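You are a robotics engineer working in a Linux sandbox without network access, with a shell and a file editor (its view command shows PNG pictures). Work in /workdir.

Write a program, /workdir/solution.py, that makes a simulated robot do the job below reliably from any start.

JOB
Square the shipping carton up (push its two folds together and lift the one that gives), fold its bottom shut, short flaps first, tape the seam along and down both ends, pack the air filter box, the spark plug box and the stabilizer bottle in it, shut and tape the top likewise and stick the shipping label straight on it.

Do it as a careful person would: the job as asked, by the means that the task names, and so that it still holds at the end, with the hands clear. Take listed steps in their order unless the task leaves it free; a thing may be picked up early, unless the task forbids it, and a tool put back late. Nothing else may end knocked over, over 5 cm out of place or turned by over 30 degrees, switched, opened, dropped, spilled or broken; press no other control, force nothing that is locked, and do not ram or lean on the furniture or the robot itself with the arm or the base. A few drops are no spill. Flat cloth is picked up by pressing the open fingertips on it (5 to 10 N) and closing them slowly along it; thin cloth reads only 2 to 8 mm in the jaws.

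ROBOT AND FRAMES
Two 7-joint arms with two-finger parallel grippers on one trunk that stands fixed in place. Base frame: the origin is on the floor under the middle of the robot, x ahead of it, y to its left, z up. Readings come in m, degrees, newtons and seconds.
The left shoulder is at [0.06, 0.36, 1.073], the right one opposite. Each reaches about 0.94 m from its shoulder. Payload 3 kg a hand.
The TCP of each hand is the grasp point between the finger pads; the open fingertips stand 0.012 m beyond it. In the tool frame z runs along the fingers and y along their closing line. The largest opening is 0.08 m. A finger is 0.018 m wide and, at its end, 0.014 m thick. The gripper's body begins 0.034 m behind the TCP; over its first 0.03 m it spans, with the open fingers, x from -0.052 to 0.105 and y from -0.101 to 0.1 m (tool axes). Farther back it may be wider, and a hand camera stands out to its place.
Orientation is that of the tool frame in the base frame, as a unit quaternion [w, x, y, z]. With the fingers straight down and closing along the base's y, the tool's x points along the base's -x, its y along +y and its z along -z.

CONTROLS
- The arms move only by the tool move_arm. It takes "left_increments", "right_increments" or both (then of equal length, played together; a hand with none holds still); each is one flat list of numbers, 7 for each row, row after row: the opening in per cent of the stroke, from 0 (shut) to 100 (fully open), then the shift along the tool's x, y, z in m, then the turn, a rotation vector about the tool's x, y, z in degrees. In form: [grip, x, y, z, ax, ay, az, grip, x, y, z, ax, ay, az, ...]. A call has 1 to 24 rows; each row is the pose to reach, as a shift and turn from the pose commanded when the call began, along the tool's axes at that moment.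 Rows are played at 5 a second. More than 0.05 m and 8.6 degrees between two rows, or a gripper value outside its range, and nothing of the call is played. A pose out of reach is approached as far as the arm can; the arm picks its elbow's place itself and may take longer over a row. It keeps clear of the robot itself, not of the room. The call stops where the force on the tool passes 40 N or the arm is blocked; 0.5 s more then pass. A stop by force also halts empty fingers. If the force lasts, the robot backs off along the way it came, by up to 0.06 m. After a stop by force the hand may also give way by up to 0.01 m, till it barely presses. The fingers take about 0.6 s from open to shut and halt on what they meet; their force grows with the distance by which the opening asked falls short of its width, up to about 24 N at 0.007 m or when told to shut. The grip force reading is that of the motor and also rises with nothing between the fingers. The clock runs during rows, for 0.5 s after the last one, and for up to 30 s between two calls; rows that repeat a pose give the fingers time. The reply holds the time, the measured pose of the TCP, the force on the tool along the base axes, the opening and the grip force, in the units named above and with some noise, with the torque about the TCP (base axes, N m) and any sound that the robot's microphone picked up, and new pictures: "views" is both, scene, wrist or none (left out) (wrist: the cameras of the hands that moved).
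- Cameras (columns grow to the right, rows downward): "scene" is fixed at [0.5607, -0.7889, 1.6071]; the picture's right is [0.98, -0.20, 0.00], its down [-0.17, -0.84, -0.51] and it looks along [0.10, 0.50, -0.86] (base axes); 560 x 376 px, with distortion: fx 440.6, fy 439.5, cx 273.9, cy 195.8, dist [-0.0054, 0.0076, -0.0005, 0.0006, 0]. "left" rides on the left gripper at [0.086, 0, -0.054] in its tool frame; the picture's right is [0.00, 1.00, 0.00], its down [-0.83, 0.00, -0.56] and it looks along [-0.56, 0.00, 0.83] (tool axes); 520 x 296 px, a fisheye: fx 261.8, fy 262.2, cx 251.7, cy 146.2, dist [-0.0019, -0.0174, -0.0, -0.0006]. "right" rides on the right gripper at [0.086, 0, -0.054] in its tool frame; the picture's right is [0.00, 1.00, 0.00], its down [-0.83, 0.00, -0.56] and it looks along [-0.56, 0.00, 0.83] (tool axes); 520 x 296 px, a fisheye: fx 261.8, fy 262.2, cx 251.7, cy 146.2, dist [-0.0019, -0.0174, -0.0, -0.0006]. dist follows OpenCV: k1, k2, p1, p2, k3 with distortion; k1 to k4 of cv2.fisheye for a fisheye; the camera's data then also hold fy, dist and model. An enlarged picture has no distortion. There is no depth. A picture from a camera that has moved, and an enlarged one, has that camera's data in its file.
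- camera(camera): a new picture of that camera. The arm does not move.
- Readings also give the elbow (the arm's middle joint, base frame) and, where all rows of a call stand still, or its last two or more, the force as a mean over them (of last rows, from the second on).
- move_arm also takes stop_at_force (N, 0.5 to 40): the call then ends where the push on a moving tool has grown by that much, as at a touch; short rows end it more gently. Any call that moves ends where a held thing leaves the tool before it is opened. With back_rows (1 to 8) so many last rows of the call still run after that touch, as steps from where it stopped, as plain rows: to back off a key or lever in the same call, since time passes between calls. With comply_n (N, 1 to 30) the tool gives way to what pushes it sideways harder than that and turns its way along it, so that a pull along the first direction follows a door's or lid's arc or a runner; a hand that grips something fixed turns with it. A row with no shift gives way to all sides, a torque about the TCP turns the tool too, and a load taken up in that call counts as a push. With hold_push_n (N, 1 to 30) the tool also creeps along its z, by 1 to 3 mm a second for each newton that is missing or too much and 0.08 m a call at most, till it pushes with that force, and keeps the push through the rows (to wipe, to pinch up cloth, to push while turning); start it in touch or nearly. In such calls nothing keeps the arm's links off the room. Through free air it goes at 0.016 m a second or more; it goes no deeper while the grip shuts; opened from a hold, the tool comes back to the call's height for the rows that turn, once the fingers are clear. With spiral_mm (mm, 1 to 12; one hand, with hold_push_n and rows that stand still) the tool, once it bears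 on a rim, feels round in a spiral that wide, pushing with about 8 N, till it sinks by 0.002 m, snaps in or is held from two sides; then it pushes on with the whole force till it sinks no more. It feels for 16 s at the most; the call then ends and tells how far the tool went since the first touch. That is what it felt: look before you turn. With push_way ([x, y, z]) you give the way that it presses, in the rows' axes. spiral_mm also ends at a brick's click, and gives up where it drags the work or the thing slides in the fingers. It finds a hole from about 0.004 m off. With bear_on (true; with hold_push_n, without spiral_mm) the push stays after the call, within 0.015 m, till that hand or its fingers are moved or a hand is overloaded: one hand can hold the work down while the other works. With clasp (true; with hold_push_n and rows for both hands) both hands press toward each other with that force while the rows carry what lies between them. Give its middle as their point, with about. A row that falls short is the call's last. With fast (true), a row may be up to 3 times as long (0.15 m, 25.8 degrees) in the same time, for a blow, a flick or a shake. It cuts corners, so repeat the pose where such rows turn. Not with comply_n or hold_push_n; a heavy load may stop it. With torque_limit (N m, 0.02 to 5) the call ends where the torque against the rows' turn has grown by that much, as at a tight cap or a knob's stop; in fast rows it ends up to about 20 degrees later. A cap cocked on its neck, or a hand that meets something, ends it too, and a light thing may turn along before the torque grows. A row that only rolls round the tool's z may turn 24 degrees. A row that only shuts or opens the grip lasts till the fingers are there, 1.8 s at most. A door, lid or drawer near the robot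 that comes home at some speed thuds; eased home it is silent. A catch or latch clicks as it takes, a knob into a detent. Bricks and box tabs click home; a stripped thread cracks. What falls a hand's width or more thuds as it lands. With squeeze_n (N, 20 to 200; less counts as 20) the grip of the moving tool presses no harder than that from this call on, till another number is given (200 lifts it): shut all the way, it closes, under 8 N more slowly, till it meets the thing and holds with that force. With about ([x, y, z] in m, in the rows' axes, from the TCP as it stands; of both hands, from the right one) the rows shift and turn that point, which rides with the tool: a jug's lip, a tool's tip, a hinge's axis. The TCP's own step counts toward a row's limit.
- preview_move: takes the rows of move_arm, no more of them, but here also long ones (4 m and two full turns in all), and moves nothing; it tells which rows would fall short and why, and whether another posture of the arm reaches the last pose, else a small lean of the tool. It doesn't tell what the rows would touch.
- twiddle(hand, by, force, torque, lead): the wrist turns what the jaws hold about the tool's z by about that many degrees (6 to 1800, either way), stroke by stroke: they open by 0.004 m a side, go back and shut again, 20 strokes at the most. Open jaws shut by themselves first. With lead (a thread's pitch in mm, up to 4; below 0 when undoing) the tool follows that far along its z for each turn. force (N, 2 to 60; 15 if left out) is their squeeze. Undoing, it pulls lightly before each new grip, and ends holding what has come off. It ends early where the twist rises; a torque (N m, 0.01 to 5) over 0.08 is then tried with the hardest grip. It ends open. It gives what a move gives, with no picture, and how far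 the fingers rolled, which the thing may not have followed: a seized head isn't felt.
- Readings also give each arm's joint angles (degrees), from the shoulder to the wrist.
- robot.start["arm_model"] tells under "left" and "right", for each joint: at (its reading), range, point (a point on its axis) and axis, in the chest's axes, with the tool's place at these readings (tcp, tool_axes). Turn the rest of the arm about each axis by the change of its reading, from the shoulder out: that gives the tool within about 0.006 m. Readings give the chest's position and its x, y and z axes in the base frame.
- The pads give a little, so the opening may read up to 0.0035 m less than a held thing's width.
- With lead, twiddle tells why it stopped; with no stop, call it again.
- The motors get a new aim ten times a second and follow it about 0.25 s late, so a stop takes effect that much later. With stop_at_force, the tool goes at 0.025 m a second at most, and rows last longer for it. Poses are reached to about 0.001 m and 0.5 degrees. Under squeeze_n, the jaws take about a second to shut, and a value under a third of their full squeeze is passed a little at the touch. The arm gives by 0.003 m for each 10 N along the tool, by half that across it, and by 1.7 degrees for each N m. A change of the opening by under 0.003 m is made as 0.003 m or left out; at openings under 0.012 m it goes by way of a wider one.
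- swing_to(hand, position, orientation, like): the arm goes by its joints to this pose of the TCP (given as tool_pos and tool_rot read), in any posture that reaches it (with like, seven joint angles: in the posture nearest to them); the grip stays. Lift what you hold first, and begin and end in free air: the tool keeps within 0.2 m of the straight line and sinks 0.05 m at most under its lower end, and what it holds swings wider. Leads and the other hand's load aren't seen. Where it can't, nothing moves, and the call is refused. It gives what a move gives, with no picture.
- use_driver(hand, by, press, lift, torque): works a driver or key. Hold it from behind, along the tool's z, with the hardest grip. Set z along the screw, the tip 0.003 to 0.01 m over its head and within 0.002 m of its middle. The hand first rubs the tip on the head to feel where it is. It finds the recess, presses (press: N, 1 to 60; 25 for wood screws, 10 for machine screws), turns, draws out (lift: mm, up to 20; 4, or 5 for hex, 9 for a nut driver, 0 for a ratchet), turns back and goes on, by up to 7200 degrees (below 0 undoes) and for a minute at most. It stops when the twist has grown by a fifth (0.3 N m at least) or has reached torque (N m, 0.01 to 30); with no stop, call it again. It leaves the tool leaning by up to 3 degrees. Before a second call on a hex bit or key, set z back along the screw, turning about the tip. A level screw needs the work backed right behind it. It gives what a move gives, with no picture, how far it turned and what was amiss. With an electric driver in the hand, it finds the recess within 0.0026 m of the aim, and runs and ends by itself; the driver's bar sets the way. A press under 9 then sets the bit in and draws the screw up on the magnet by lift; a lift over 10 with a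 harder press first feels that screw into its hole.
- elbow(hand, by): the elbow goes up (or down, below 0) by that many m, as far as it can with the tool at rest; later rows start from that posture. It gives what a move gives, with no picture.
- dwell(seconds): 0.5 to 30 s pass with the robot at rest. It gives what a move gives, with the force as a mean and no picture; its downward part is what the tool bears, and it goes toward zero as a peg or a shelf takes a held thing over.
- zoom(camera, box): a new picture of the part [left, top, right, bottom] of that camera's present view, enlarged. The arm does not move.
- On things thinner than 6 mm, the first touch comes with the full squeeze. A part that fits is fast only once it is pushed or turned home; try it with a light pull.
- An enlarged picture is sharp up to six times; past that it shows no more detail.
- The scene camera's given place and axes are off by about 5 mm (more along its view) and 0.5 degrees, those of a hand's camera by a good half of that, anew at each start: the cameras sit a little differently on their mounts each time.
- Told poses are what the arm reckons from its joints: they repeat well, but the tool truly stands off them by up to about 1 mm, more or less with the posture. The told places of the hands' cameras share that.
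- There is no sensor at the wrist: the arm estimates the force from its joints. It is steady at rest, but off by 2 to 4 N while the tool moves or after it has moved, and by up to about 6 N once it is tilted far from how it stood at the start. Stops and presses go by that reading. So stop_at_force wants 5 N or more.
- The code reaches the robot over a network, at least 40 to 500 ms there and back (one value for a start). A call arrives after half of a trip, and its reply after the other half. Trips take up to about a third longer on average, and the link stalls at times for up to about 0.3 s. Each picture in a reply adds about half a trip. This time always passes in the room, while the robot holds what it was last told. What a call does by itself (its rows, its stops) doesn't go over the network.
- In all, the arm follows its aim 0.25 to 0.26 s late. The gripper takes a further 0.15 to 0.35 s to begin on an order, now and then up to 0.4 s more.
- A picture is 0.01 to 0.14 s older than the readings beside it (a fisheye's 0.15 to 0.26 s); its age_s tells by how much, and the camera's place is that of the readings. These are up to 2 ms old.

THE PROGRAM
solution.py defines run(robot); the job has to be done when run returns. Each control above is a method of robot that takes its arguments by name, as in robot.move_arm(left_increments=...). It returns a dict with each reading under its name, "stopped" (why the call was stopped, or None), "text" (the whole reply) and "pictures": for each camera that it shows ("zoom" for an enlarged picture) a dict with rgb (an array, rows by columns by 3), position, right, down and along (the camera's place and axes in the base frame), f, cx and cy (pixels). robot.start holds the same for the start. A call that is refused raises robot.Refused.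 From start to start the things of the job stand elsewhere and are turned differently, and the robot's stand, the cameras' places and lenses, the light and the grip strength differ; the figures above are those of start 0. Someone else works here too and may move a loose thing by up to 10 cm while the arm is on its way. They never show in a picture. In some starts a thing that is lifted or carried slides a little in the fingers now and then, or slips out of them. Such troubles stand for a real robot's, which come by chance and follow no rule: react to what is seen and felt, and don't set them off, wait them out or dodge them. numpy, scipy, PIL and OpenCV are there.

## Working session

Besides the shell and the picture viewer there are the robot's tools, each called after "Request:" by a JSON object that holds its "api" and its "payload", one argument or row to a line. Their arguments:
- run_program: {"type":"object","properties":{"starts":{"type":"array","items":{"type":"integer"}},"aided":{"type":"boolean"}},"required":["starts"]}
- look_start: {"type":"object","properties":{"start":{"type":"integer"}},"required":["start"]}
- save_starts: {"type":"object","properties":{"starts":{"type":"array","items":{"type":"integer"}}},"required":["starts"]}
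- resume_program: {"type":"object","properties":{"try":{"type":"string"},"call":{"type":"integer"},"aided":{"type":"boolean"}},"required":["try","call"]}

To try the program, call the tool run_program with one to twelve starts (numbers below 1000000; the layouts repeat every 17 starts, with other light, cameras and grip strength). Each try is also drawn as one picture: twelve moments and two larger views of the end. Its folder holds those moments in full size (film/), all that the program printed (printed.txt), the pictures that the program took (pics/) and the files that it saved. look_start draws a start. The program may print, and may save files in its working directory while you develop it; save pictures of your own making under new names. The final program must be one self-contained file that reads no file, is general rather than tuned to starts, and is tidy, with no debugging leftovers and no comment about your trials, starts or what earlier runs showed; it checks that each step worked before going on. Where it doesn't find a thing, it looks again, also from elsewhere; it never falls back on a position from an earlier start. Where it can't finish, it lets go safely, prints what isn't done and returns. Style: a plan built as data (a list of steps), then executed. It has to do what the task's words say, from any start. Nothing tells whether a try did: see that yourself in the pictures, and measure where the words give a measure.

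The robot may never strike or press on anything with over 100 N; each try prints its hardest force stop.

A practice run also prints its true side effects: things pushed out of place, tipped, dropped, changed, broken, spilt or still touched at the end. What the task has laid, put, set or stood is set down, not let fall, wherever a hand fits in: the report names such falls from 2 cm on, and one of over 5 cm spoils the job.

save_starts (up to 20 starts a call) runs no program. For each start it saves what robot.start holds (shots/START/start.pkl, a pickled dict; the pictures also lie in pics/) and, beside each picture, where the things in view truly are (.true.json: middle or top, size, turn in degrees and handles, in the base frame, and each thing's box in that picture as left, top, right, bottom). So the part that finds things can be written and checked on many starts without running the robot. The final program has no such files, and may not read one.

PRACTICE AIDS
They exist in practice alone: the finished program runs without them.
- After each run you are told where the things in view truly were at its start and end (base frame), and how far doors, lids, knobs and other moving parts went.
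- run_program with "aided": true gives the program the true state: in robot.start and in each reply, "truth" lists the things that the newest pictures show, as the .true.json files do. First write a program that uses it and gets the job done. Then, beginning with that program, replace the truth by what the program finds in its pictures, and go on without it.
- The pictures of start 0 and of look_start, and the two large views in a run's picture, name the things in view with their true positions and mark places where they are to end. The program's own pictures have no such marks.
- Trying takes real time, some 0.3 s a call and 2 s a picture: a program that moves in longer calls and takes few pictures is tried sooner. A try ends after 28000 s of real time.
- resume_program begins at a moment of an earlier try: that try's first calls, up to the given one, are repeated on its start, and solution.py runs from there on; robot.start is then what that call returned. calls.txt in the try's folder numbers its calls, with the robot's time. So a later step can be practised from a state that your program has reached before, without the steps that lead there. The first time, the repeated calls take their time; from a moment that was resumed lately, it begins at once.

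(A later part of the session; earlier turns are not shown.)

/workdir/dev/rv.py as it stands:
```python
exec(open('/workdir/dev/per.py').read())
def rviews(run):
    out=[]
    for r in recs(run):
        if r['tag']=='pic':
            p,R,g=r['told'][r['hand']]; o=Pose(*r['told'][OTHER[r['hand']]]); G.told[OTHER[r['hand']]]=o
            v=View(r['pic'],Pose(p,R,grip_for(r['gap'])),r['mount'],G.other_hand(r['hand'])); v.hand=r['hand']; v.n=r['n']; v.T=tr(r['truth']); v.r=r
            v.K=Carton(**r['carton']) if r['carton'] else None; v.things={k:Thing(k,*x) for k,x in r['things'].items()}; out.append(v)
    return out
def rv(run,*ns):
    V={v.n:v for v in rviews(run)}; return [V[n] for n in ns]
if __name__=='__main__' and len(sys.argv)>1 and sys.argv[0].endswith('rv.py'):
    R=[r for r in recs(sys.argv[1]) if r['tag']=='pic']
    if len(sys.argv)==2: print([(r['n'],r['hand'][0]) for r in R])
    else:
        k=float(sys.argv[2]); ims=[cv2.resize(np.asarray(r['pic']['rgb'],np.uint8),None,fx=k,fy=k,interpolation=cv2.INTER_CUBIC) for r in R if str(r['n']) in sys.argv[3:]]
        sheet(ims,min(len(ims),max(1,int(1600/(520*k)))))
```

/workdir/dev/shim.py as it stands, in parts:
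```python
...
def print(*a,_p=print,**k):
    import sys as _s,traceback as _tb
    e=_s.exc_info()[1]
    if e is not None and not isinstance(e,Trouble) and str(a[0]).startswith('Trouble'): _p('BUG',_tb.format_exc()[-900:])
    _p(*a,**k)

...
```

```bash
cd /workdir && python3 - <<'E'
import json,glob
for f in sorted(glob.glob('/workdir/shots/6/pics/*scene*.true.json')):
    for t in (lambda d: d['things'] if isinstance(d,dict) else d)(json.load(open(f))):
        if 'label' in t['name'] or 'feeder' in t['name']: print(t)
E
grep -n -B1 -A4 "FEEDER:" src/g_things.py; grep -n "LABEL:" src/g_things.py; for r in runs/09[349]_start*; do n=$(grep -A3 "== 23" $r/log.txt | grep "sought" | head -1| sed 's/\[\([0-9]*\) .*/\1/'); [ -n "$n" ] && echo -n "$r " && awk -v n=$n '$1>n && $1<n+8 && $3=="move"' $r/trace.txt | grep -m1 -B1 "g0\.[0-9]/" | sed 's/| r.*//; s/^[0-9]* [0-9.]* move | l//' | tr '\n' ' ' && echo; done 2>/dev/null | cut -c1-220
```

```text
{'name': 'shipping label', 'centre': [0.85, 0.075, 0.815], 'size': [0.076, 0.114, 0.0], 'yaw': -90.0, 'tilt': 0, 'foot_top_z': [0.814, 0.816], 'box': [151, 207, 209, 248]}
40-               (rot(Y, -20.5) @ frame(X, -Z), 0.05)], (0, 45, -45, 90, -90, 135, -135, 180), 0.11),
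41:    FEEDER: Kind([block(0 * X, UPRIGHT, 0.057, 0.038, 0.0002), block([0.026, 0, -0.038], UPRIGHT, 0.059, 0.06, 0.037)],
42-                 white, [(UPRIGHT, 0.075)], (-45, 0, 45)),
43-    LABEL: Kind([block(0 * X, UPRIGHT, 0.057, 0.038, 0.0002)], white, [(UPRIGHT, 0)], (0, 45, 90, 135)),
44-    LEAFLET: Kind([block(0 * X, frame(LEAFLET_SLOPE, Y), 0.1485, 0.21, 0.0005)], white,
45-                  [(UPRIGHT, 0.1485 * LEAFLET_SLOPE[2])], (0,), (0.12, 0.2))}
43:    LABEL: Kind([block(0 * X, UPRIGHT, 0.057, 0.038, 0.0002)], white, [(UPRIGHT, 0)], (0, 45, 90, 135)),
runs/093_start36  [0.7943 0.0506 0.8233] F[ 1 -1  0] g31.8/0 q[  36   56  -14   80  -87   29 -146]   [0.7942 0.0505 0.8327] F[ 0 -1 -1] g0.4/32 q[  36   55  -14   81  -87   29 -146]  
runs/093_start37  [0.8528 0.0744 0.8244] F[ 0  1 -2] g32.5/0 q[ 50  79 -38  70  50  -9  93]   [0.8531 0.0746 0.834 ] F[-1  1 -1] g0.3/31 q[ 50  77 -38  71  50  -9  92]  
runs/093_start38  [ 0.785  -0.051   0.8236] F[ 0 -2  0] g32.1/0 q[  53   76  -48   73  -35  -24 -191]   [ 0.7853 -0.0513  0.8326] F[ 1 -1 -1] g0.4/28 q[  53   75  -48   73  -37  -24 -191]  
runs/093_start39  [ 0.7024 -0.0104  0.8233] F[0 0 1] g31.9/0 q[  27   50   13   90  -95   54 -140]   [ 0.7025 -0.009   0.8323] F[1 0 2] g0.4/41 q[  27   49   13   91  -94   54 -141]  
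runs/093_start41  [ 0.8272 -0.0075  0.823 ] F[ 1  2 -1] g32.2/0 q[  16   66   13   64 -110   23 -159]   [ 0.8277 -0.0074  0.832 ] F[1 1 1] g0.4/35 q[  16   64   13   64 -110   23 -160]  
runs/093_start42  [0.8534 0.0395 0.8221] F[ 4 -1  1] g32.2/0 q[  26   66   -9   61  -90   17 -159]   [0.8534 0.0393 0.8318] F[ 5 -1  1] g0.4/29 q[  26   65   -9   62  -89   17 -159]  
runs/093_start43 
runs/094_start46  [0.782  0.0389 0.8222] F[ 2  0 -4] g32.4/0 q[  43   58  -27   79 -109   10 -126]   [0.7823 0.0386 0.8324] F[ 3  0 -3] g0.4/21 q[  43   57  -28   79 -108    9 -128]  
runs/094_start47  [0.8596 0.0988 0.8228] F[ 1 -1 -1] g31.7/0 q[  -2   76   23   49 -127   -6 -173]   [0.8599 0.0991 0.8313] F[-1  3  0] g0.4/28 q[  -1   75   22   50 -125   -6 -173]  
runs/094_start48  [0.8203 0.0482 0.8241] F[2 0 1] g32.4/0 q[   0   66   28   68 -140   12 -154]   [0.8207 0.048  0.833 ] F[3 0 1] g0.3/35 q[   0   64   27   69 -138   12 -155]  
runs/094_start49  [ 0.7436 -0.0858  0.8228] F[ 0 -2 -2] g32.1/0 q[  43   59  -11   74  -86   29 -150]   [ 0.744 -0.085  0.833] F[ 2 -1 -4] g0.4/43 q[  43   58  -11   75  -86   29 -151]  
runs/094_start50  [0.8017 0.026  0.8235] F[1 2 0] g31.9/0 q[  19   57    8   76 -115   25 -146]   [0.802  0.0248 0.8337] F[ 2 -2  2] g0.2/30 q[  19   56    8   77 -114   24 -146]  
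runs/094_start51  [ 0.6783 -0.0814  0.8238] F[0 1 1] g32.5/0 q[  51   50  -18   89 -106   22 -131]   [ 0.6785 -0.0814  0.8337] F[1 0 0] g0.4/25 q[  51   49  -18   90 -106   22 -132]  
runs/099_start52  [0.8172 0.0701 0.8234] F[0 1 1] g31.5/0 q[  42   65  -35   68 -112    0 -120]   [0.8177 0.07   0.833 ] F[-1  2  0] g0.4/22 q[  42   64  -36   69 -110    0 -122]  
runs/099_start53  [0.794  0.0498 0.8222] F[-4  0 -1] g32.3/0 q[  36   56  -14   80  -87   29 -146]   [0.7937 0.0494 0.8318] F[-2  0  1] g0.3/32 q[  36   55  -14   81  -87   29 -146]  
runs/099_start54  [0.8526 0.0762 0.824 ] F[-1  0 -3] g31.7/0 q[  34   67  -29   63  -90    3 -146]   [0.8525 0.0763 0.8331] F[-2  1 -3] g0.3/26 q[  34   66  -29   64  -89    3 -148]  
runs/099_start55  [ 0.7853 -0.0525  0.8235] F[ 0 -1  2] g31.9/0 q[  28   66   -3   56 -137    0 -129]   [ 0.7857 -0.0529  0.8333] F[ 1 -2  0] g0.3/23 q[  28   65   -4   56 -136   -1 -130]  
runs/099_start57  [0.8026 0.076  0.8231] F[1 1 0] g31.9/0 q[  42   61  -32   75 -115    4 -119]   [0.8041 0.0756 0.8317] F[1 1 1] g0.4/38 q[  42   60  -33   75 -113    4 -120]  
runs/099_start62  [0.7303 0.0456 0.9171] F[  2   1 -22] g5.3/35 q[  22   38   12   95  -87   52 -149]   [ 0.669  -0.2138  0.9439] F[2 1 2] g0.4/36 q[  36   51   18   73  -91   46 -164]  
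runs/099_start65  [0.8178 0.048  0.8233] F[-6  1  1] g31.9/0 q[   0   65   28   69 -140   13 -154]   [0.8181 0.0477 0.832 ] F[-5  0  2] g0.4/37 q[   0   64   28   70 -139   13 -154]  
```

View /workdir/v/a.png

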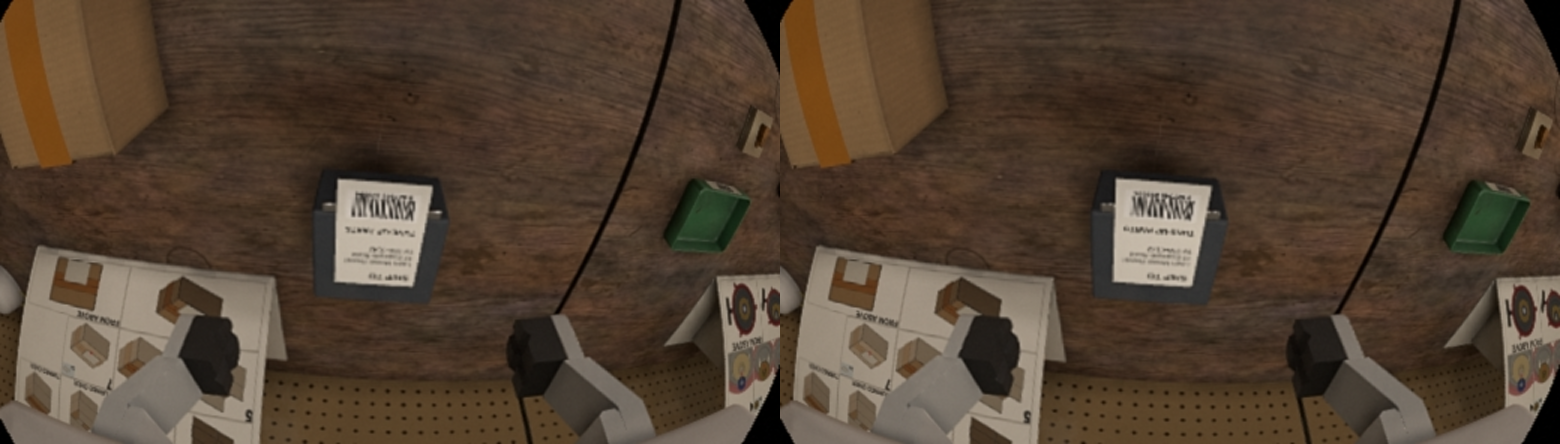

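```bash
cd /workdir && grep -A12 "== 23" runs/099_start62/log.txt | cut -c1-160; n=$(grep -A3 "== 23" runs/099_start62/log.txt | grep "sought" | head -1| sed 's/\[\([0-9]*\) .*/\1/'); awk -v n=$n '$1>n && $1<n+20' runs/099_start62/trace.txt | cut -c1-190; ls runs/099_start62/film
```

```text
[460 1274s] == 23 lay the label on the top  cpu89
[464 1283s]    sought  label feeder c[0.8605 0.1144 0.815 ] yaw28
[482 1353s]    swing right [-16.  -8.   0. 126.  13.  60. -82.] -> [-18.  -8.   2. 126.  14.  60. -82.]
[484 1353s]    look [0.64] 0.64 1 c[ 0.6907 -0.2502  0.7922] a[ 1.   -0.02  0.  ] yaw-1.0 u[0. 0. 1.] skew90 fl[90. 90. 90. 90.] 
[484 1353s] == 24 press the label down  cpu92
[492 1382s]    look [0.65] 0.65 1 c[ 0.6912 -0.25    0.7922] a[ 1.   -0.02  0.  ] yaw-1.1 u[0. 0. 1.] skew90 fl[90. 90. 90. 90.] 
[492 1382s] == 25 put the tape gun back  cpu93
[492 1382s]    take right tape gun
[494 1389s]    confirm True 1.64 moved[1.6 1.1 0. ] tape gun c[ 0.8343 -0.6385  0.769 ] yaw25
[498 1398s]    taken gap 22.0 34.9
[502 1407s] == 26 take the hands away  cpu94
465 1288.7 move | l [0.7548 0.0795 0.916 ] F[2 2 2] g32.2/0 q[ 11  40  18  90 -58  44 -64] | r [ 0.7036 -0.6501  1.0293] F[-1  2  0] g79.9/0 q[-49  33  32  83 -17  67 -20]
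466 1293.4 move | l [0.7734 0.0674 0.8222] F[1 0 1] g32.2/0 q[  23   53    8   84  -93   50 -144] | r [ 0.7036 -0.65    1.0293] F[1 1 1] g79.9/0 q[-49  33  32  83 -17  67 -20]
467 1296.8 move | l [0.8195 0.0926 0.8219] F[1 0 1] g32.2/0 q[  20   58    8   75  -92   46 -150] | r [ 0.7036 -0.65    1.0293] F[1 1 0] g79.9/0 q[-49  33  32  83 -17  67 -20]
468 1300.0 move | l [0.8208 0.0942 0.8279] F[  7   2 -11] g6.2/35 q[  20   58    7   75  -92   46 -150] | r [ 0.7045 -0.6501  1.0289] F[1 1 0] g79.9/0 q[-48  33  31  83 -17  67 -20]
469 1305.3 move | l [0.7303 0.0456 0.9171] F[  2   1 -22] g5.3/35 q[  22   38   12   95  -87   52 -149] | r [ 0.7047 -0.65    1.0288] F[0 1 1] g79.9/0 q[-48  33  31  83 -17  67 -20]
470 1308.6 move | l [ 0.669  -0.2138  0.9439] F[2 1 2] g0.4/36 q[  36   51   18   73  -91   46 -164] | r [ 0.7042 -0.6501  1.0293] F[0 1 2] g79.9/0 q[-48  33  31  83 -17  67 -20]
471 1312.7 move | l [ 0.6688 -0.2138  0.9439] F[1 0 1] g0.4/35 q[  36   51   18   74  -91   46 -164] | r [ 0.7396 -0.3967  0.9987] F[-1  0  0] g23.9/0 q[-39  40  49  84 -30  75 -93]
472 1316.4 move | l [ 0.6688 -0.214   0.9439] F[ 3 -1  0] g0.4/35 q[  36   51   18   73  -91   46 -164] | r [ 0.7658 -0.2147  0.9467] F[0 0 1] g23.9/0 q[ -20   59   54   65  -41   86 -150]
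473 1321.5 move | l [ 0.6494 -0.2128  0.8658] F[2 2 2] g0.4/35 q[  32   58   24   72  -81   45 -173] | r [ 0.7658 -0.2145  0.9469] F[0 0 1] g23.9/0 q[ -20   59   54   65  -41   86 -150]
474 1324.2 move | l [ 0.649  -0.2131  0.8663] F[2 1 1] g0.4/35 q[  32   58   24   72  -81   45 -173] | r [ 0.7293 -0.214   0.8708] F[0 0 3] g23.9/0 q[ -14   69   52   55  -38   98 -152]
475 1326.3 move | l [ 0.6493 -0.2126  0.8656] F[2 2 0] g0.4/35 q[  32   58   24   72  -81   44 -172] | r [ 0.7293 -0.214   0.8605] F[-4 -1 18] g23.8/0 q[ -14   70   52   55  -38   97 -153]
476 1328.4 move | l [ 0.6507 -0.2137  0.8684] F[ 0 -1  0] g8.8/0 q[  32   58   24   71  -81   45 -173] | r [ 0.7294 -0.214   0.8602] F[-4 -1 17] g23.8/0 q[ -14   70   52   55  -38   97 -153]
477 1333.5 move | l [ 0.5943 -0.2123  0.8889] F[ 2 -1  0] g8.8/0 q[  33   49   24   84  -82   46 -167] | r [ 0.7295 -0.214   0.8602] F[-4 -1 17] g23.8/0 q[ -14   70   52   55  -38   97 -153]
478 1335.9 move | l [ 0.5948 -0.2124  0.8885] F[-1  1  1] g8.8/0 q[  33   49   24   84  -82   46 -167] | r [ 0.7659 -0.2151  0.9474] F[0 1 1] g23.9/0 q[ -20   60   56   65  -42   86 -150]
479 1341.3 move | l [ 0.5947 -0.2126  0.8884] F[2 0 2] g8.8/0 q[  33   49   24   84  -82   46 -167] | r [ 0.5672 -0.4653  1.0909] F[-1  0  0] g79.9/0 q[-83 -17  63 124  30  65 -94]
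480 1345.8 move | l [ 0.5789 -0.1138  1.0001] F[ 0 -1 -2] g79.9/0 q[ 15  26  32 104 -41  38 -83] | r [ 0.5672 -0.4653  1.0908] F[1 1 1] g79.9/0 q[-83 -17  63 124  30  65 -94]
481 1349.9 move | l [ 0.5661 -0.0341  1.0906] F[-1 -1 -1] g79.9/0 q[  9  11  30 106  -1  53 -22] | r [ 0.5671 -0.4653  1.0909] F[0 0 1] g79.9/0 q[-83 -17  63 124  30  65 -94]
482 1353.1 swin | l [ 0.566  -0.034   1.0907] F[-1  1  2] g79.9/0 q[  9  11  30 106  -1  53 -22] | r [ 0.5653 -0.4663  1.0903] F[0 1 1] g79.9/0 q[-18  -8   2 126  14  60 -82]
483 1353.1 came | l [ 0.566  -0.034   1.0907] F[-1  1  2] g79.9/0 q[  9  11  30 106  -1  53 -22] | r [ 0.5653 -0.4663  1.0903] F[0 1 1] g79.9/0 q[-18  -8   2 126  14  60 -82]
00_0s.png
01_36s.png
02_104s.png
03_156s.png
04_233s.png
05_332s.png
06_516s.png
07_709s.png
08_921s.png
09_1080s.png
10_1269s.png
11_1415s.png
```

View /workdir/runs/099_start62/film.png

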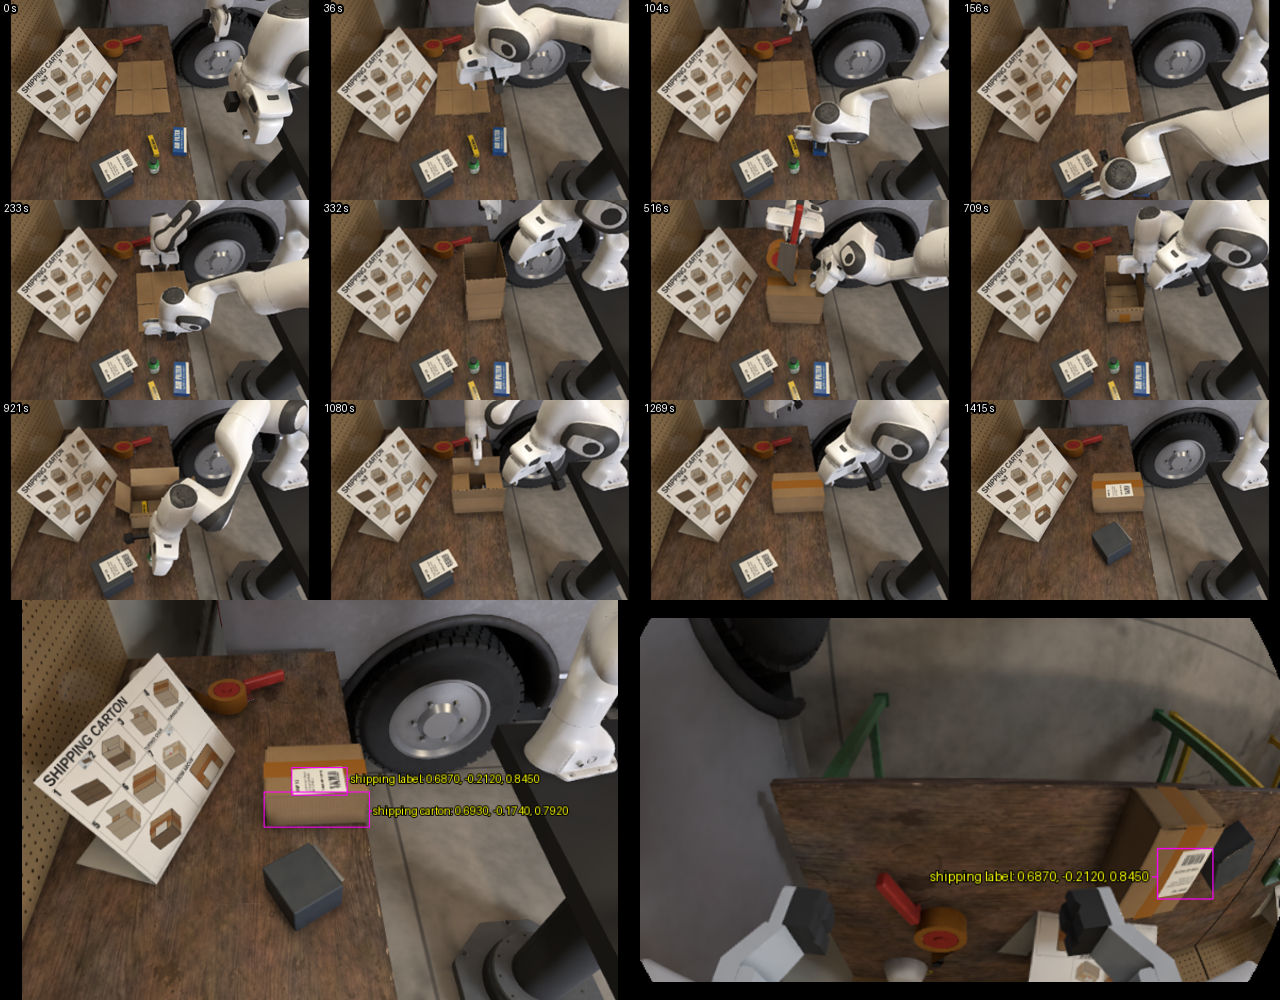

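```bash
cd /workdir && cat runs/099_start62/printed.txt | tail -8 | cut -c1-300; grep -h "\*\*" runs/099_start62/log.txt | tail -3; python3 - <<'E'
import json,glob
for f in sorted(glob.glob('/workdir/shots/11/pics/*.true.json')):
    for t in (lambda d: d['things'] if isinstance(d,dict) else d)(json.load(open(f))):
        if 'label' in t['name'] or 'feeder' in t['name']: print(t)
E
python3 dev/rv.py 099_start62 1.5 463 464 483 484
```

```text
Trouble with 'lay the flat carton straight': could not lay the flat carton straight
Done.
[439 1224s]    ** heard: rip
[441 1228s]    ** heard: rip
[444 1236s]    ** heard: snap
{'name': 'shipping label', 'centre': [0.852, 0.109, 0.815], 'size': [0.076, 0.114, 0.0], 'yaw': -62.0, 'tilt': 0, 'foot_top_z': [0.814, 0.816], 'box': [159, 138, 231, 200]}
{'name': 'label feeder', 'centre': [0.875, 0.121, 0.777], 'size': [0.12, 0.118, 0.075], 'yaw': -62.0, 'tilt': 0, 'foot_top_z': [0.74, 0.815], 'box': [163, 126, 249, 211]}
{'name': 'shipping label', 'centre': [0.852, 0.109, 0.815], 'size': [0.076, 0.114, 0.0], 'yaw': -62.0, 'tilt': 0, 'foot_top_z': [0.814, 0.816], 'box': [398, 230, 433, 263]}
{'name': 'label feeder', 'centre': [0.875, 0.121, 0.777], 'size': [0.12, 0.118, 0.075], 'yaw': -62.0, 'tilt': 0, 'foot_top_z': [0.74, 0.815], 'box': [381, 209, 442, 269]}
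{'name': 'shipping label', 'centre': [0.852, 0.109, 0.815], 'size': [0.076, 0.114, 0.0], 'yaw': -62.0, 'tilt': 0, 'foot_top_z': [0.814, 0.816], 'box': [224, 116, 262, 144]}
{'name': 'label feeder', 'centre': [0.875, 0.121, 0.777], 'size': [0.12, 0.118, 0.075], 'yaw': -62.0, 'tilt': 0, 'foot_top_z': [0.74, 0.815], 'box': [223, 111, 271, 157]}
```

```bash
cd /workdir && cat dev/rv.py; cat src/g_things.py
```

```text
exec(open('/workdir/dev/per.py').read())
def rviews(run):
    out=[]
    for r in recs(run):
        if r['tag']=='pic':
            p,R,g=r['told'][r['hand']]; o=Pose(*r['told'][OTHER[r['hand']]]); G.told[OTHER[r['hand']]]=o
            v=View(r['pic'],Pose(p,R,grip_for(r['gap'])),r['mount'],G.other_hand(r['hand'])); v.hand=r['hand']; v.n=r['n']; v.T=tr(r['truth']); v.r=r
            v.K=Carton(**r['carton']) if r['carton'] else None; v.things={k:Thing(k,*x) for k,x in r['things'].items()}; out.append(v)
    return out
def rv(run,*ns):
    V={v.n:v for v in rviews(run)}; return [V[n] for n in ns]
if __name__=='__main__' and len(sys.argv)>1 and sys.argv[0].endswith('rv.py'):
    R=[r for r in recs(sys.argv[1]) if r['tag']=='pic']
    if len(sys.argv)==2: print([(r['n'],r['hand'][0]) for r in R])
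    else:
        k=float(sys.argv[2]); ims=[cv2.resize(np.asarray(r['pic']['rgb'],np.uint8),None,fx=k,fy=k,interpolation=cv2.INTER_CUBIC) for r in R if str(r['n']) in sys.argv[3:]]
        sheet(ims,min(len(ims),max(1,int(1600/(520*k)))))


# ---------------------------------------------------------------- the things on the table

UPRIGHT = np.eye(3)
ON_EDGE, ON_END = frame(X, Z), frame(Z, Y)
AIR_FILTER, SPARK_PLUG, BOTTLE = GOODS = "air filter box", "spark plug box", "stabilizer bottle"
GUN, FEEDER, LABEL, LEAFLET = "tape gun", "label feeder", "shipping label", "leaflet"
LEAFLET_SLOPE = blend(X, Z, 62)
FARTHEST = 0.97  # beyond this x stands the leaflet, with pictures of the things on it
ROLLER, HANDLE = np.array([0.143, -0.053, 0.0]), 0.022  # the gun's roller, from its middle, and its handle's width
LIKELY, CERTAIN = 0.7, 1.15  # likenesses of a thing to what the pictures show

# solids, of which the first has the colour; stances as (axes, height); yaws to try;
# how far the thing's middle may lie from a spot of its colour
Kind = namedtuple("Kind", "solids paint stances yaws span", defaults=[0.03])


def white(r, g, b):
    return (b > 1.3) & (b > 0.78 * r)


def orange(r, g, b):
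    return (b < 0.33 * r) & (g < 0.72 * r)


KINDS = {
    AIR_FILTER: Kind([block(0 * X, UPRIGHT, 0.0575, 0.027, 0.016)], lambda r, g, b: b > 1.7 * r,
                     [(UPRIGHT, 0.016), (ON_EDGE, 0.027), (ON_END, 0.0575)], (0, 45, 90, 135)),
    SPARK_PLUG: Kind([block(0 * X, UPRIGHT, 0.045, 0.013, 0.013)], lambda r, g, b: (b < 0.42 * g) & (g > 0.72 * r),
                     [(UPRIGHT, 0.013), (ON_END, 0.045)], (0, 45, 90, 135)),
    BOTTLE: Kind([drum(-0.015 * Z, UPRIGHT, 0.021, 0.0245), drum(0.032 * Z, UPRIGHT, 0.0125, 0.0075)],
                 lambda r, g, b: (g > 1.3 * r) & (g > 1.2 * b),
                 [(UPRIGHT, 0.0395), (ON_END, 0.021)], range(0, 360, 45)),
    GUN: Kind([Box(np.array([-0.09, -0.0155, 0]), frame(Y, Z), np.array([0.012, 0.018, 0.063]), True),
               drum([0.036, 0.01, 0.0245], UPRIGHT, 0.038, 0.0005), drum([0.036, 0.01, -0.001], UPRIGHT, 0.0535, 0.025),
               drum(ROLLER, UPRIGHT, 0.0123, 0.026), block([0.015, -0.0055, -0.028], UPRIGHT, 0.053, 0.0285, 0.0008)],
              lambda r, g, b: (r > 2.1 * g) & (r > 2 * b) & (b > 0.6 * g),
              [(UPRIGHT, 0.029), (rot(Y, -3.8) @ frame(X, -Y), 0.027), (rot(Y, -6.5) @ ON_EDGE, 0.046),
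               (rot(Y, -20.5) @ frame(X, -Z), 0.05)], (0, 45, -45, 90, -90, 135, -135, 180), 0.11),
    FEEDER: Kind([block(0 * X, UPRIGHT, 0.057, 0.038, 0.0002), block([0.026, 0, -0.038], UPRIGHT, 0.059, 0.06, 0.037)],
                 white, [(UPRIGHT, 0.075)], (-45, 0, 45)),
    LABEL: Kind([block(0 * X, UPRIGHT, 0.057, 0.038, 0.0002)], white, [(UPRIGHT, 0)], (0, 45, 90, 135)),
    LEAFLET: Kind([block(0 * X, frame(LEAFLET_SLOPE, Y), 0.1485, 0.21, 0.0005)], white,
                  [(UPRIGHT, 0.1485 * LEAFLET_SLOPE[2])], (0,), (0.12, 0.2))}


class Thing:
    """A rigid thing of a known kind, with its middle c and its axes M."""

    def __init__(self, name, c, M):
        self.name, self.c, self.M = name, np.array(c, float), M
        self.kind, self.pose = KINDS[name], Pose(self.c, M)

    def moved(self, dx, dy, turn):
        return Thing(self.name, self.c + [dx, dy, 0], level(turn) @ self.M)

    def tilted(self, about_x, about_y):
        """The same thing tilted, with its lowest point on the table."""
        thing = Thing(self.name, self.c, from_vector(np.radians([about_x, about_y, 0])) @ self.M)
        return Thing(self.name, self.c + (TABLE - thing.skin()[:, 2].min()) * Z, thing.M)

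    def levelled(self):
        """The same thing in a near and low stance in which it rests by itself."""
        ups = [(sign * self.M @ M[2], height) for M, height in self.kind.stances for sign in (1, -1)]
        _, up = best_of((up[2] - 4 * height, up) for up, height in ups)
        return self.tilted(*Rotation.align_vectors([Z], [up])[0].as_rotvec(degrees=True)[:2])

    def is_propped(self):
        return angle_between(self.M, self.levelled().M) > 3

    def is_under(self, carton):
        """Whether one of the carton's flaps is in the way straight up."""
        column = [self.rim() * [1, 1, 0] + (TABLE + up) * Z for up in (0.11, 0.13, 0.15, 0.17)]
        return clearance(column, carton.solids()) < 0.018

    def is_upright(self):
        return self.M[2, 2] > 0.99

    def solids(self):
        return [s._replace(c=self.c + self.M @ s.c, R=self.M @ s.R) for s in self.kind.solids]

    def body(self):
        return max(self.solids(), key=lambda solid: solid.half.prod())

    def skin(self):
        return np.vstack([skin(solid) for solid in self.solids()])

    def rim(self):
        return np.vstack([rim(solid) for solid in self.solids()])

    def likeness(self, views):
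        """How well the pictures bear the thing out, by its outline and its colour: about 1.4 at best."""
        solids = self.solids()
        share, count = agreement(views, solids, 0.004)
        contrast, pixels = np.array([view.stands_out(solids[0], self.kind.paint) for view in views]).T
        return share * count / (count + 10) + contrast @ np.sqrt(pixels) / (np.sqrt(pixels).sum() + 1e-9)


def snapped(views, thing, spacing=0.004):
    """The thing shifted and turned a little, till it lies on the pictures' edges."""
    return thing.moved(*fit(views, lambda v: thing.moved(*v).solids(), [0, 0, 0], [0.01, 0.01, 6], spacing))


def best_of(matches):
    return max(matches, key=lambda match: match[0])


def find_nearby(views, thing):
    """The best match for a thing about where it is thought to be, and its likeness."""
    matches = [snapped(views, thing.moved(*0.003 * way)) for way in (0 * X, X, -X, Y, -Y)]
    return best_of((match.likeness(views), match) for match in matches)


def find(name, views, places, base=TABLE):
    """The best match for a thing near any of the places, and its likeness; off the table, only in its usual stance."""
    kind, matches = KINDS[name], [(0, None)]
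    stances = kind.stances if base == TABLE else kind.stances[:1]
    size = np.ptp(Thing(name, 0 * X, UPRIGHT).skin(), axis=0).max()
    turns = np.linspace(-22.5, 22.5, int(size / 0.016) + 2)
    for (M, height), yaw, place in itertools.product(stances, kind.yaws, places):
        near = [view for view in views if view.sees(place + 0.02 * np.array([X, -X, Y, -Y])).sum() > 1]
        near = sorted(near, key=lambda view: np.linalg.norm(view.p - place))[:3]
        thing = Thing(name, at_height(place, base + height), level(yaw) @ M)
        if not near or (name == BOTTLE and M is UPRIGHT and yaw) or (name == GUN and best_of(matches)[0] > CERTAIN):
            continue
        for shift in scan(near, thing.solids(), thing.c, kind.span, turns, 1 + (size > 0.2), 0.005, size / 20):
            match = snapped(near, thing.moved(*shift))
            matches.append((match.likeness(near), match))
    return best_of(matches)


def find_propped(name, views, places):
    """The best match for a thing that leans on something near any of the places, and its likeness."""
    kind, matches = KINDS[name], [(0, None)]
    tilts = [angle * axis[:2] for angle in (-40, -20, 20, 40) for axis in (X, Y)]
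    for (M, _), tilt, yaw, place in itertools.product(kind.stances, tilts, kind.yaws, places):
        thing = Thing(name, place, M).tilted(*tilt).moved(0, 0, yaw)
        thing = thing.moved(*scan(views, thing.solids(), thing.c, kind.span + 0.02, range(-20, 21, 8), 1, 0.008)[0])
        matches.append((thing.likeness(views), thing))
    for _, thing in sorted(matches[1:], key=lambda match: -match[0])[:30]:
        for _ in range(2):
            v = fit(views, lambda v: thing.moved(*v[:3]).tilted(*v[3:]).solids(), np.zeros(5), [0.01, 0.01, 8, 8, 8], 0.004)
            thing = thing.moved(*v[:3]).tilted(*v[3:])
        matches.append((thing.likeness(views), thing))
    return best_of(matches)


def coloured_places(name, views, base=TABLE):
    """The places within the arms' reach that show a thing's colour."""
    kind, places = KINDS[name], []
    for view in views:
        for spot in view.spots(kind.paint, base + kind.stances[0][1]):
            if 0.5 < spot[0] < FARTHEST and -1.0 < spot[1] < 0.35 and all(np.linalg.norm(spot - place) > 0.03 for place in places):
                places.append(spot)
    return places


def table_front(views):
    """The x of the table's front edge."""
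    edge = block([0.54, -0.25, TABLE], UPRIGHT, 0.0002, 0.45, 0.0002)
    return edge.c[0] + scan(views, [edge], edge.c, (0.1, 0), np.arange(-5, 5.1, 0.5), 1, 0.003)[0][0]


def right_wall(views):
    """The wall at the table's right end, where the wood's warm colour gives way to grey."""
    ys = np.arange(-0.7, -1.12, -0.004)
    grid, warmth = np.array(list(itertools.product(np.arange(0.62, 0.9, 0.01), ys, [TABLE]))), []
    for view in views:
        r, _, b = view.lookup(view.rgb, view.project(grid)).T
        warmth.append(np.ma.array((r - b) / (r + b + 10), mask=~view.sees(grid)).reshape(-1, len(ys)))
    profile = np.ma.median(np.ma.vstack(warmth), 0)
    end = ys[np.argmax(profile < profile.min() + 0.11)]
    return block([0.6, min(end, -0.8) - 0.105, 1.0], UPRIGHT, 1.0, 0.1, 1.0)


def flap_angle(views, carton, k):
    """The angle at which the pictures show a flap; of two that they bear out alike, the one nearer to what is thought."""
    solids, scores = carton.solids(), {}
    for angle in range(-75, 103 if k in SHORT else 88, 3):
        solids[4 + k] = carton.flap_panel(k, angle)
        scores[angle] = (sum((view.support(*view.outline(solids, 0.008, [4 + k])[2:]) - CHANCE).sum() for view in views)
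                         - 0.25 * min(abs(angle - carton.flaps[k]), 50))
    return max(scores, key=scores.get)


def fitted_carton(views, carton):
    """The carton as the pictures show it, if it is nearly as given, and how well they bear it out."""
    def varied(v):
        changed = carton.moved(*v[:3]).changed(skew=carton.skew + v[3], flaps=carton.flaps + flaps_free * v[4:])
        return changed.posed(changed.c, changed.M)

    flaps_free = carton.u[2] > 0.9 and not carton.is_shut()
    for flap_spread in (6, 4) if flaps_free else (4,):
        carton = varied(fit(views, lambda v: varied(v).solids(), np.zeros(8), [0.01, 0.01, 5, 4] + [flap_spread] * 4))
        if flap_spread == 6:
            for k in LONG + SHORT:
                if k in LONG or carton.flaps[2:].min() < 25:
                    carton = carton.folded([k], flap_angle(views, carton, k))
    share, count = agreement(views, carton.solids())
    return share * count / (count + 20), carton


def find_carton(views, guesses, span, turn):
    """The best match for the carton, in one of the guessed states and within a span and a turn of it."""
    return best_of(fitted_carton(views, guess.moved(*shift)) for guess in guesses
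                   for shift in scan(views, guess.solids(), guess.c, span, np.arange(-turn, turn + 1, 2.5), 2))


def is_taped(views, carton):
    """Whether the pictures show the tape's colour all along the seam: less blue in it than in the card beside it."""
    def blueness(view, across):
        line = [carton.c + OUTER[2] * Z + along * carton.a + across * carton.n for along in np.linspace(-0.1, 0.1, 21)]
        r, _, b = view.lookup(cv2.GaussianBlur(view.rgb, (0, 0), 0.8), view.project(np.array(line))).T
        return b / (r + 1)

    return np.any([np.maximum(blueness(view, -0.01), blueness(view, 0.01))
                   < 0.75 * np.median([blueness(view, -0.05), blueness(view, 0.05)]) for view in views], 0).mean() > 0.9
```

```bash
cd /workdir && cat src/f_sight.py; grep -h "feeder" runs/099_start62/log.txt
```

```text
# ---------------------------------------------------------------- seeing

OPPONENTS = np.array([[1 / 3, 1 / 3, 1 / 3], [1.2, -1.2, 0], [0.5, 0.5, -1]], np.float32)
CHANCE = 0.3


def edge_filter(degrees):
    """A kernel that gives the slope across a line of this direction."""
    x, y = np.meshgrid(np.arange(-6, 7), np.arange(-6, 7))
    c, s = cos_sin(degrees)
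    along, across = x * c + y * s, y * c - x * s
    kernel = across * np.exp(-(along / 2.8) ** 2 / 2 - across ** 2 / 2)
    return (kernel / (kernel * across).sum()).astype(np.float32)


def telling(slope, usual):
    """From 0 to 1: how far a slope of colour stands out from the usual one."""
    return slope ** 2 / (slope ** 2 + usual ** 2)


@functools.lru_cache(maxsize=None)
def edge_samples(half, is_round, spacing):
    """Points on a solid's edges: place, direction, the two faces' normals, and 1 on a smooth side."""
    half, rows = np.array(half), []

    def line(middle, axis, one, other, smooth):
        count = int(2 * (half @ axis) / spacing + 0.4)
        for f in (np.arange(count) + 0.5) / max(count, 1) * 2 - 1:
            rows.append([*middle + f * half * axis, *axis, *one, *other, smooth])

    if is_round:
        for turn in range(0, 360, 10):
            line(half * heading(turn), Z, heading(turn - 5) / half, heading(turn + 5) / half, 1)
        for turn, end in itertools.product(np.arange(0, 360, np.degrees(spacing / half[0])), (-Z, Z)):
            rows.append([*half * (heading(turn) + end), *unit(half * heading(turn + 90)), *heading(turn) / half, *end, 0])
    else:
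        for (axis, u, v), s, t in itertools.product(((X, Y, Z), (Y, Z, X), (Z, X, Y)), (-1, 1), (-1, 1)):
            line(half * (s * u + t * v), axis, s * u, t * v, 0)
    return np.array(rows)


def hidden(points, eye, solids):
    """Which of the points a solid hides from the eye."""
    blocked = np.zeros(len(points), bool)
    for solid in solids:
        start = (points - solid.c) @ solid.R
        way = (eye - solid.c) @ solid.R - start + 1e-9
        half = np.maximum(solid.half * ([0.7, 0.7, 1] if solid.round else 1) - 0.0005, 0)
        one, other = (-half - start) / way, (half - start) / way
        enter, leave = np.minimum(one, other).max(1), np.maximum(one, other).min(1)
        blocked |= (enter < leave) & (leave > 0) & (enter < 1)
    return blocked


class View:
    """A picture of a hand's fisheye camera.

    `mount` holds how that camera is shifted and turned from where it is said to be, and
    `blockers` the solids that are known to stand in the picture.
    """

    def __init__(self, picture, hand_pose, mount, blockers=()):
        self.p = np.array(picture["position"])
        self.R = aim(picture["along"], np.array(picture["right"]))
        self.f = np.array([picture["f"], picture["fy"]])
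        self.centre = np.array([picture["cx"], picture["cy"]])
        self.bend = [*picture["dist"][::-1], 1]
        self.mount, self.blockers = mount, list(blockers)
        rgb = np.asarray(picture["rgb"], np.float32)
        self.size = np.array(rgb.shape[1::-1])
        self.usable = self.unmasked(hand_pose)
        self.rgb = rgb / self.cast(rgb, hand_pose)
        self.colours = self.rgb @ OPPONENTS.T
        self.edge_maps, self.paints = self.map_edges(), {}

    def behind(self, solids):
        view = copy.copy(self)
        view.blockers = self.blockers + list(solids)
        return view

    def stand(self):
        return self.p + self.R @ self.mount[:3], self.R @ from_vector(self.mount[3:])

    def project(self, points):
        p, R = self.stand()
        x, y, z = np.moveaxis((points - p) @ R, -1, 0)
        r = np.hypot(x, y) + 1e-9
        theta = np.minimum(np.arctan2(r, z), 1.4)
        scale = theta * np.polyval(self.bend, theta ** 2) / r
        return np.stack([x * scale, y * scale], -1) * self.f + self.centre

    def on_level(self, pixels, z):
        """Where the rays of pixels meet the level z."""
        p, R = self.stand()
        xy = (pixels - self.centre) / self.f
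        theta = bent = np.linalg.norm(xy, axis=-1, keepdims=True) + 1e-9
        for _ in range(6):
            theta = bent / np.polyval(self.bend, theta ** 2)
        rays = np.concatenate([xy / bent * np.sin(theta), np.cos(theta)], -1) @ R.T
        return p + rays * (z - p[2]) / np.minimum(rays[..., 2:], -0.05)

    def patch(self, points, margin=0):
        """A mask of what the hull of some points covers."""
        mask = np.zeros(self.size[::-1], np.uint8)
        hull = cv2.convexHull(np.round(self.project(points)).astype(np.int32))
        cv2.fillConvexPoly(mask, hull, 1)
        if margin:
            cv2.polylines(mask, [hull], True, int(margin > 0), 2 * abs(margin))
        return mask > 0

    def unmasked(self, hand_pose):
        """The pixels that show the room, and not the fingers or the lens's rim."""
        x, y = np.meshgrid(*map(np.arange, self.size))
        usable = np.hypot(x - self.centre[0], y - self.centre[1]) < 1.04 * self.f[0]
        for finger in np.split(placed(fingers(hand_pose.grip), hand_pose), 2):
            usable &= ~self.patch(finger, 11)
        usable[:2] = usable[-2:] = usable[:, :2] = usable[:, -2:] = False
        return usable

    def cast(self, rgb, hand_pose):
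        """The colour that grey has in this picture, as the fingers' links show it."""
        link = slab((0, .01, .014, .024, -.012), (0, .01, .014, .024, -.028), 0.01) + half_gap(hand_pose.grip) * Y
        grey = np.median(rgb[self.patch(placed(link, hand_pose)) | self.patch(placed(link * [1, -1, 1], hand_pose))], 0)
        return np.clip((grey + 3) / (grey + 3).mean(), 0.65, 1.4)

    def lookup(self, image, pixels, *layer):
        u, v = np.moveaxis(np.clip(pixels + 0.5, 0, self.size - 1).astype(int), -1, 0)
        return image[(*layer, v, u)]

    def sees(self, points, solids=()):
        return (self.lookup(self.usable, self.project(points))
                & ~hidden(points, self.stand()[0], [*solids, *self.blockers]))

    def map_edges(self):
        """For eight directions, how near each pixel lies to an edge that runs that way."""
        light = cv2.GaussianBlur(self.colours[..., 0], (0, 0), 3) + 10
        slopes = np.array([np.linalg.norm(cv2.filter2D(self.colours, -1, edge_filter(turn)), axis=-1) / light
                           for turn in np.arange(8) * 22.5])
        maps = telling(slopes, 0.02 + 2 * np.median(slopes)) * (slopes / (slopes.max(0) + 1e-6)) ** 2
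        maps = np.array([cv2.GaussianBlur(cv2.dilate(m, np.ones((3, 3))), (0, 0), 1.5) for m in maps])
        maps[:, ~self.usable] = CHANCE
        return maps

    def outline(self, solids, spacing, only=None):
        """The solids' edges in sight: each point's solid, its place in that solid, in the room, and its direction."""
        eye, parts = self.stand()[0], []
        for i in range(len(solids)) if only is None else only:
            c, R, half, is_round = solids[i]
            rows = edge_samples(tuple(half), is_round, spacing)
            toward = (eye - c) @ R - rows[:, :3]
            one, other = ((toward * rows[:, k:k + 3]).sum(1) > 0 for k in (6, 9))
            rows = rows[np.where(rows[:, 12], one != other, one | other)]
            parts.append(np.column_stack([np.full(len(rows), i), rows[:, :3], rows[:, :3] @ R.T + c, rows[:, 3:6] @ R.T]))
        rows = np.vstack(parts)
        rows = rows[self.sees(rows[:, 4:7], solids)]
        return rows[:, 0].astype(int), rows[:, 1:4], rows[:, 4:7], rows[:, 7:]

    def support(self, points, directions):
        """How much more than chance the picture shows edges at these points."""
        pixels = self.project(points)
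        step = self.project(points + 0.002 * directions) - pixels
        layer = np.round(np.arctan2(step[..., 1], step[..., 0]) * 8 / np.pi).astype(int) % 8
        return self.lookup(self.edge_maps, pixels, layer) - CHANCE

    def nearest_edges(self, points, directions, spacing, reach):
        """The picture's edges within `reach` pixels: normals, distances along them from the origin, and weights."""
        pixels = self.project(points)
        along = self.project(points + spacing * directions) - pixels
        normals = along[:, ::-1] * [-1, 1] / (np.linalg.norm(along, axis=1, keepdims=True) + 1e-9)
        offsets = np.arange(-10.5, 10.6, 0.5)
        grid = pixels[:, None] + offsets[:, None] * normals[:, None]
        profile = np.mean([cv2.remap(self.colours, np.float32(grid + k * along[:, None]), None, cv2.INTER_LINEAR,
                                     borderMode=cv2.BORDER_REPLICATE) for k in np.linspace(-0.9, 0.9, 7)], 0)
        slope = np.linalg.norm(profile[:, 4:] - profile[:, :-4], axis=-1) / 2 / (profile[..., :1].mean(1) + 10)
        before, peak, after, offsets = slope[:, :-2], slope[:, 1:-1], slope[:, 2:], offsets[3:-3]
        usual = 0.012 + 2.5 * np.percentile(peak, 40, axis=1, keepdims=True)
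        merit = telling(peak, usual) * (peak >= before) * (peak > after) * (np.abs(offsets) <= reach)
        best = np.arange(len(points)), (merit * np.exp(-(offsets / reach) ** 2)).argmax(1)
        shift = 0.25 * (after - before)[best] / np.maximum((2 * peak - before - after)[best], 1e-6)
        return normals, (normals * pixels).sum(1) + offsets[best[1]] + np.clip(shift, -0.5, 0.5), merit[best]

    def painted(self, paint):
        """The pixels that have a colour."""
        if paint not in self.paints:
            rgb = cv2.GaussianBlur(self.rgb, (0, 0), 0.8) / np.median(self.colours[..., 0]) + 0.03
            self.paints[paint] = paint(*np.moveaxis(rgb, -1, 0)) & self.usable
        return self.paints[paint]

    def spots(self, paint, z):
        """Where blobs of a colour lie, if they lie at the height z."""
        mask = cv2.morphologyEx(np.uint8(self.painted(paint)), cv2.MORPH_CLOSE, np.ones((5, 5)))
        _, _, stats, middles = cv2.connectedComponentsWithStats(mask)
        return list(self.on_level(middles[1:][stats[1:, cv2.CC_STAT_AREA] > 40], z))

    def stands_out(self, solid, paint):
        """How much more of a colour there is on a solid than just round it, and on how many pixels."""
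        points = skin(solid)
        inside, ring = self.patch(points, -1) & self.usable, self.patch(points, 6) & ~self.patch(points, 1)
        mask = self.painted(paint)
        return mask[inside].sum() / (inside.sum() + 20) - mask[ring].sum() / ((ring & self.usable).sum() + 20), inside.sum()


def agreement(views, solids, spacing=0.006):
    """Which share of the solids' outline the pictures show, and on how many points that rests."""
    shown = [np.zeros(0)]
    for view in views:
        _, _, points, directions = view.outline(solids, spacing)
        if len(points):
            shown.append(view.nearest_edges(points, directions, spacing, 1.5)[2])
    shown = np.concatenate(shown)
    return shown.sum() / max(len(shown), 1), len(shown)


def fit(views, model, guess, spread, spacing=0.006, reaches=(7, 5, 3, 2, 2), noise=2.0):
    """The parameters, within about `spread` of a guess, that lay the model's solids on the pictures' edges."""
    guess, spread = np.array(guess, float), np.array(spread, float)
    values = guess.copy()
    for reach in reaches:
        solids, marks = model(values), []
        for view in views:
            index, local, points, directions = view.outline(solids, spacing)
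            if len(points):
                marks.append((view, index, local, *view.nearest_edges(points, directions, spacing, reach)))
        if not marks:
            break

        def misses(values):
            c, R = (np.array(part) for part in list(zip(*model(values)))[:2])
            return np.concatenate([(view.project(c[i] + np.einsum("nij,nj->ni", R[i], local)) * normals).sum(1) - wanted
                                   for view, i, local, normals, wanted, _ in marks])

        miss, merit = misses(values), np.concatenate([mark[-1] for mark in marks])
        J = np.array([(misses(values + 0.002 * nudge) - miss) / 0.002 for nudge in np.diag(spread)]).T
        step = np.zeros(len(values))
        for _ in range(4):
            weights = merit / (1 + ((miss + J @ step) / (0.35 * reach)) ** 2) / noise ** 2
            step = -np.linalg.solve(J.T * weights @ J + np.eye(len(values)), J.T * weights @ miss + (values - guess) / spread)
        values = values + step * spread
    return values


def scan(views, solids, pivot, span, turns, count=4, pitch=0.007, spacing=0.012):
    """The likeliest shifts (within ±span) and turns about a pivot of solids that stand on the table."""
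    steps = [np.arange(-(s // pitch), s // pitch + 1) * pitch for s in np.broadcast_to(span, 2)]
    places = np.array(list(itertools.product(*steps, turns)), np.float32)
    outlines = [(view, *view.outline(solids, spacing)[2:]) for view in views]
    total = sum(len(points) for _, points, _ in outlines)
    for wanted, keep in ((40, 0.04), (300, 1)):
        c, s = cos_sin(places[:, 2:])
        score = np.zeros(len(places))
        for view, points, directions in outlines:
            pick = np.random.default_rng(0).permutation(len(points))[:len(points) * wanted // max(total, 1) + 1]
            for rows in np.array_split(np.arange(len(places)), len(places) // 3000 + 1):
                turned = [np.stack(np.broadcast_arrays(c[rows] * x - s[rows] * y, s[rows] * x + c[rows] * y, z), -1)
                          for x, y, z in ((points[pick] - pivot).T, directions[pick].T)]
                score[rows] += view.support(turned[0] + pivot + places[rows, None] * [1, 1, 0], turned[1]).sum(1)
        places = places[np.argsort(-score)[:max(200, int(keep * len(places)))]]
    radius = np.sqrt(2 * np.mean((np.vstack([skin(solid) for solid in solids]) - pivot)[:, :2] ** 2))
    best = []
    while len(places) and len(best) < count:
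        best.append(places[0].astype(float))
        places = places[np.linalg.norm((places - places[0]) * [1, 1, np.radians(radius)], axis=1) > 0.018]
    return best
[16 40s]       label feeder c[0.8598 0.1133 0.815 ] yaw28
[464 1283s]    sought  label feeder c[0.8605 0.1144 0.815 ] yaw28
```

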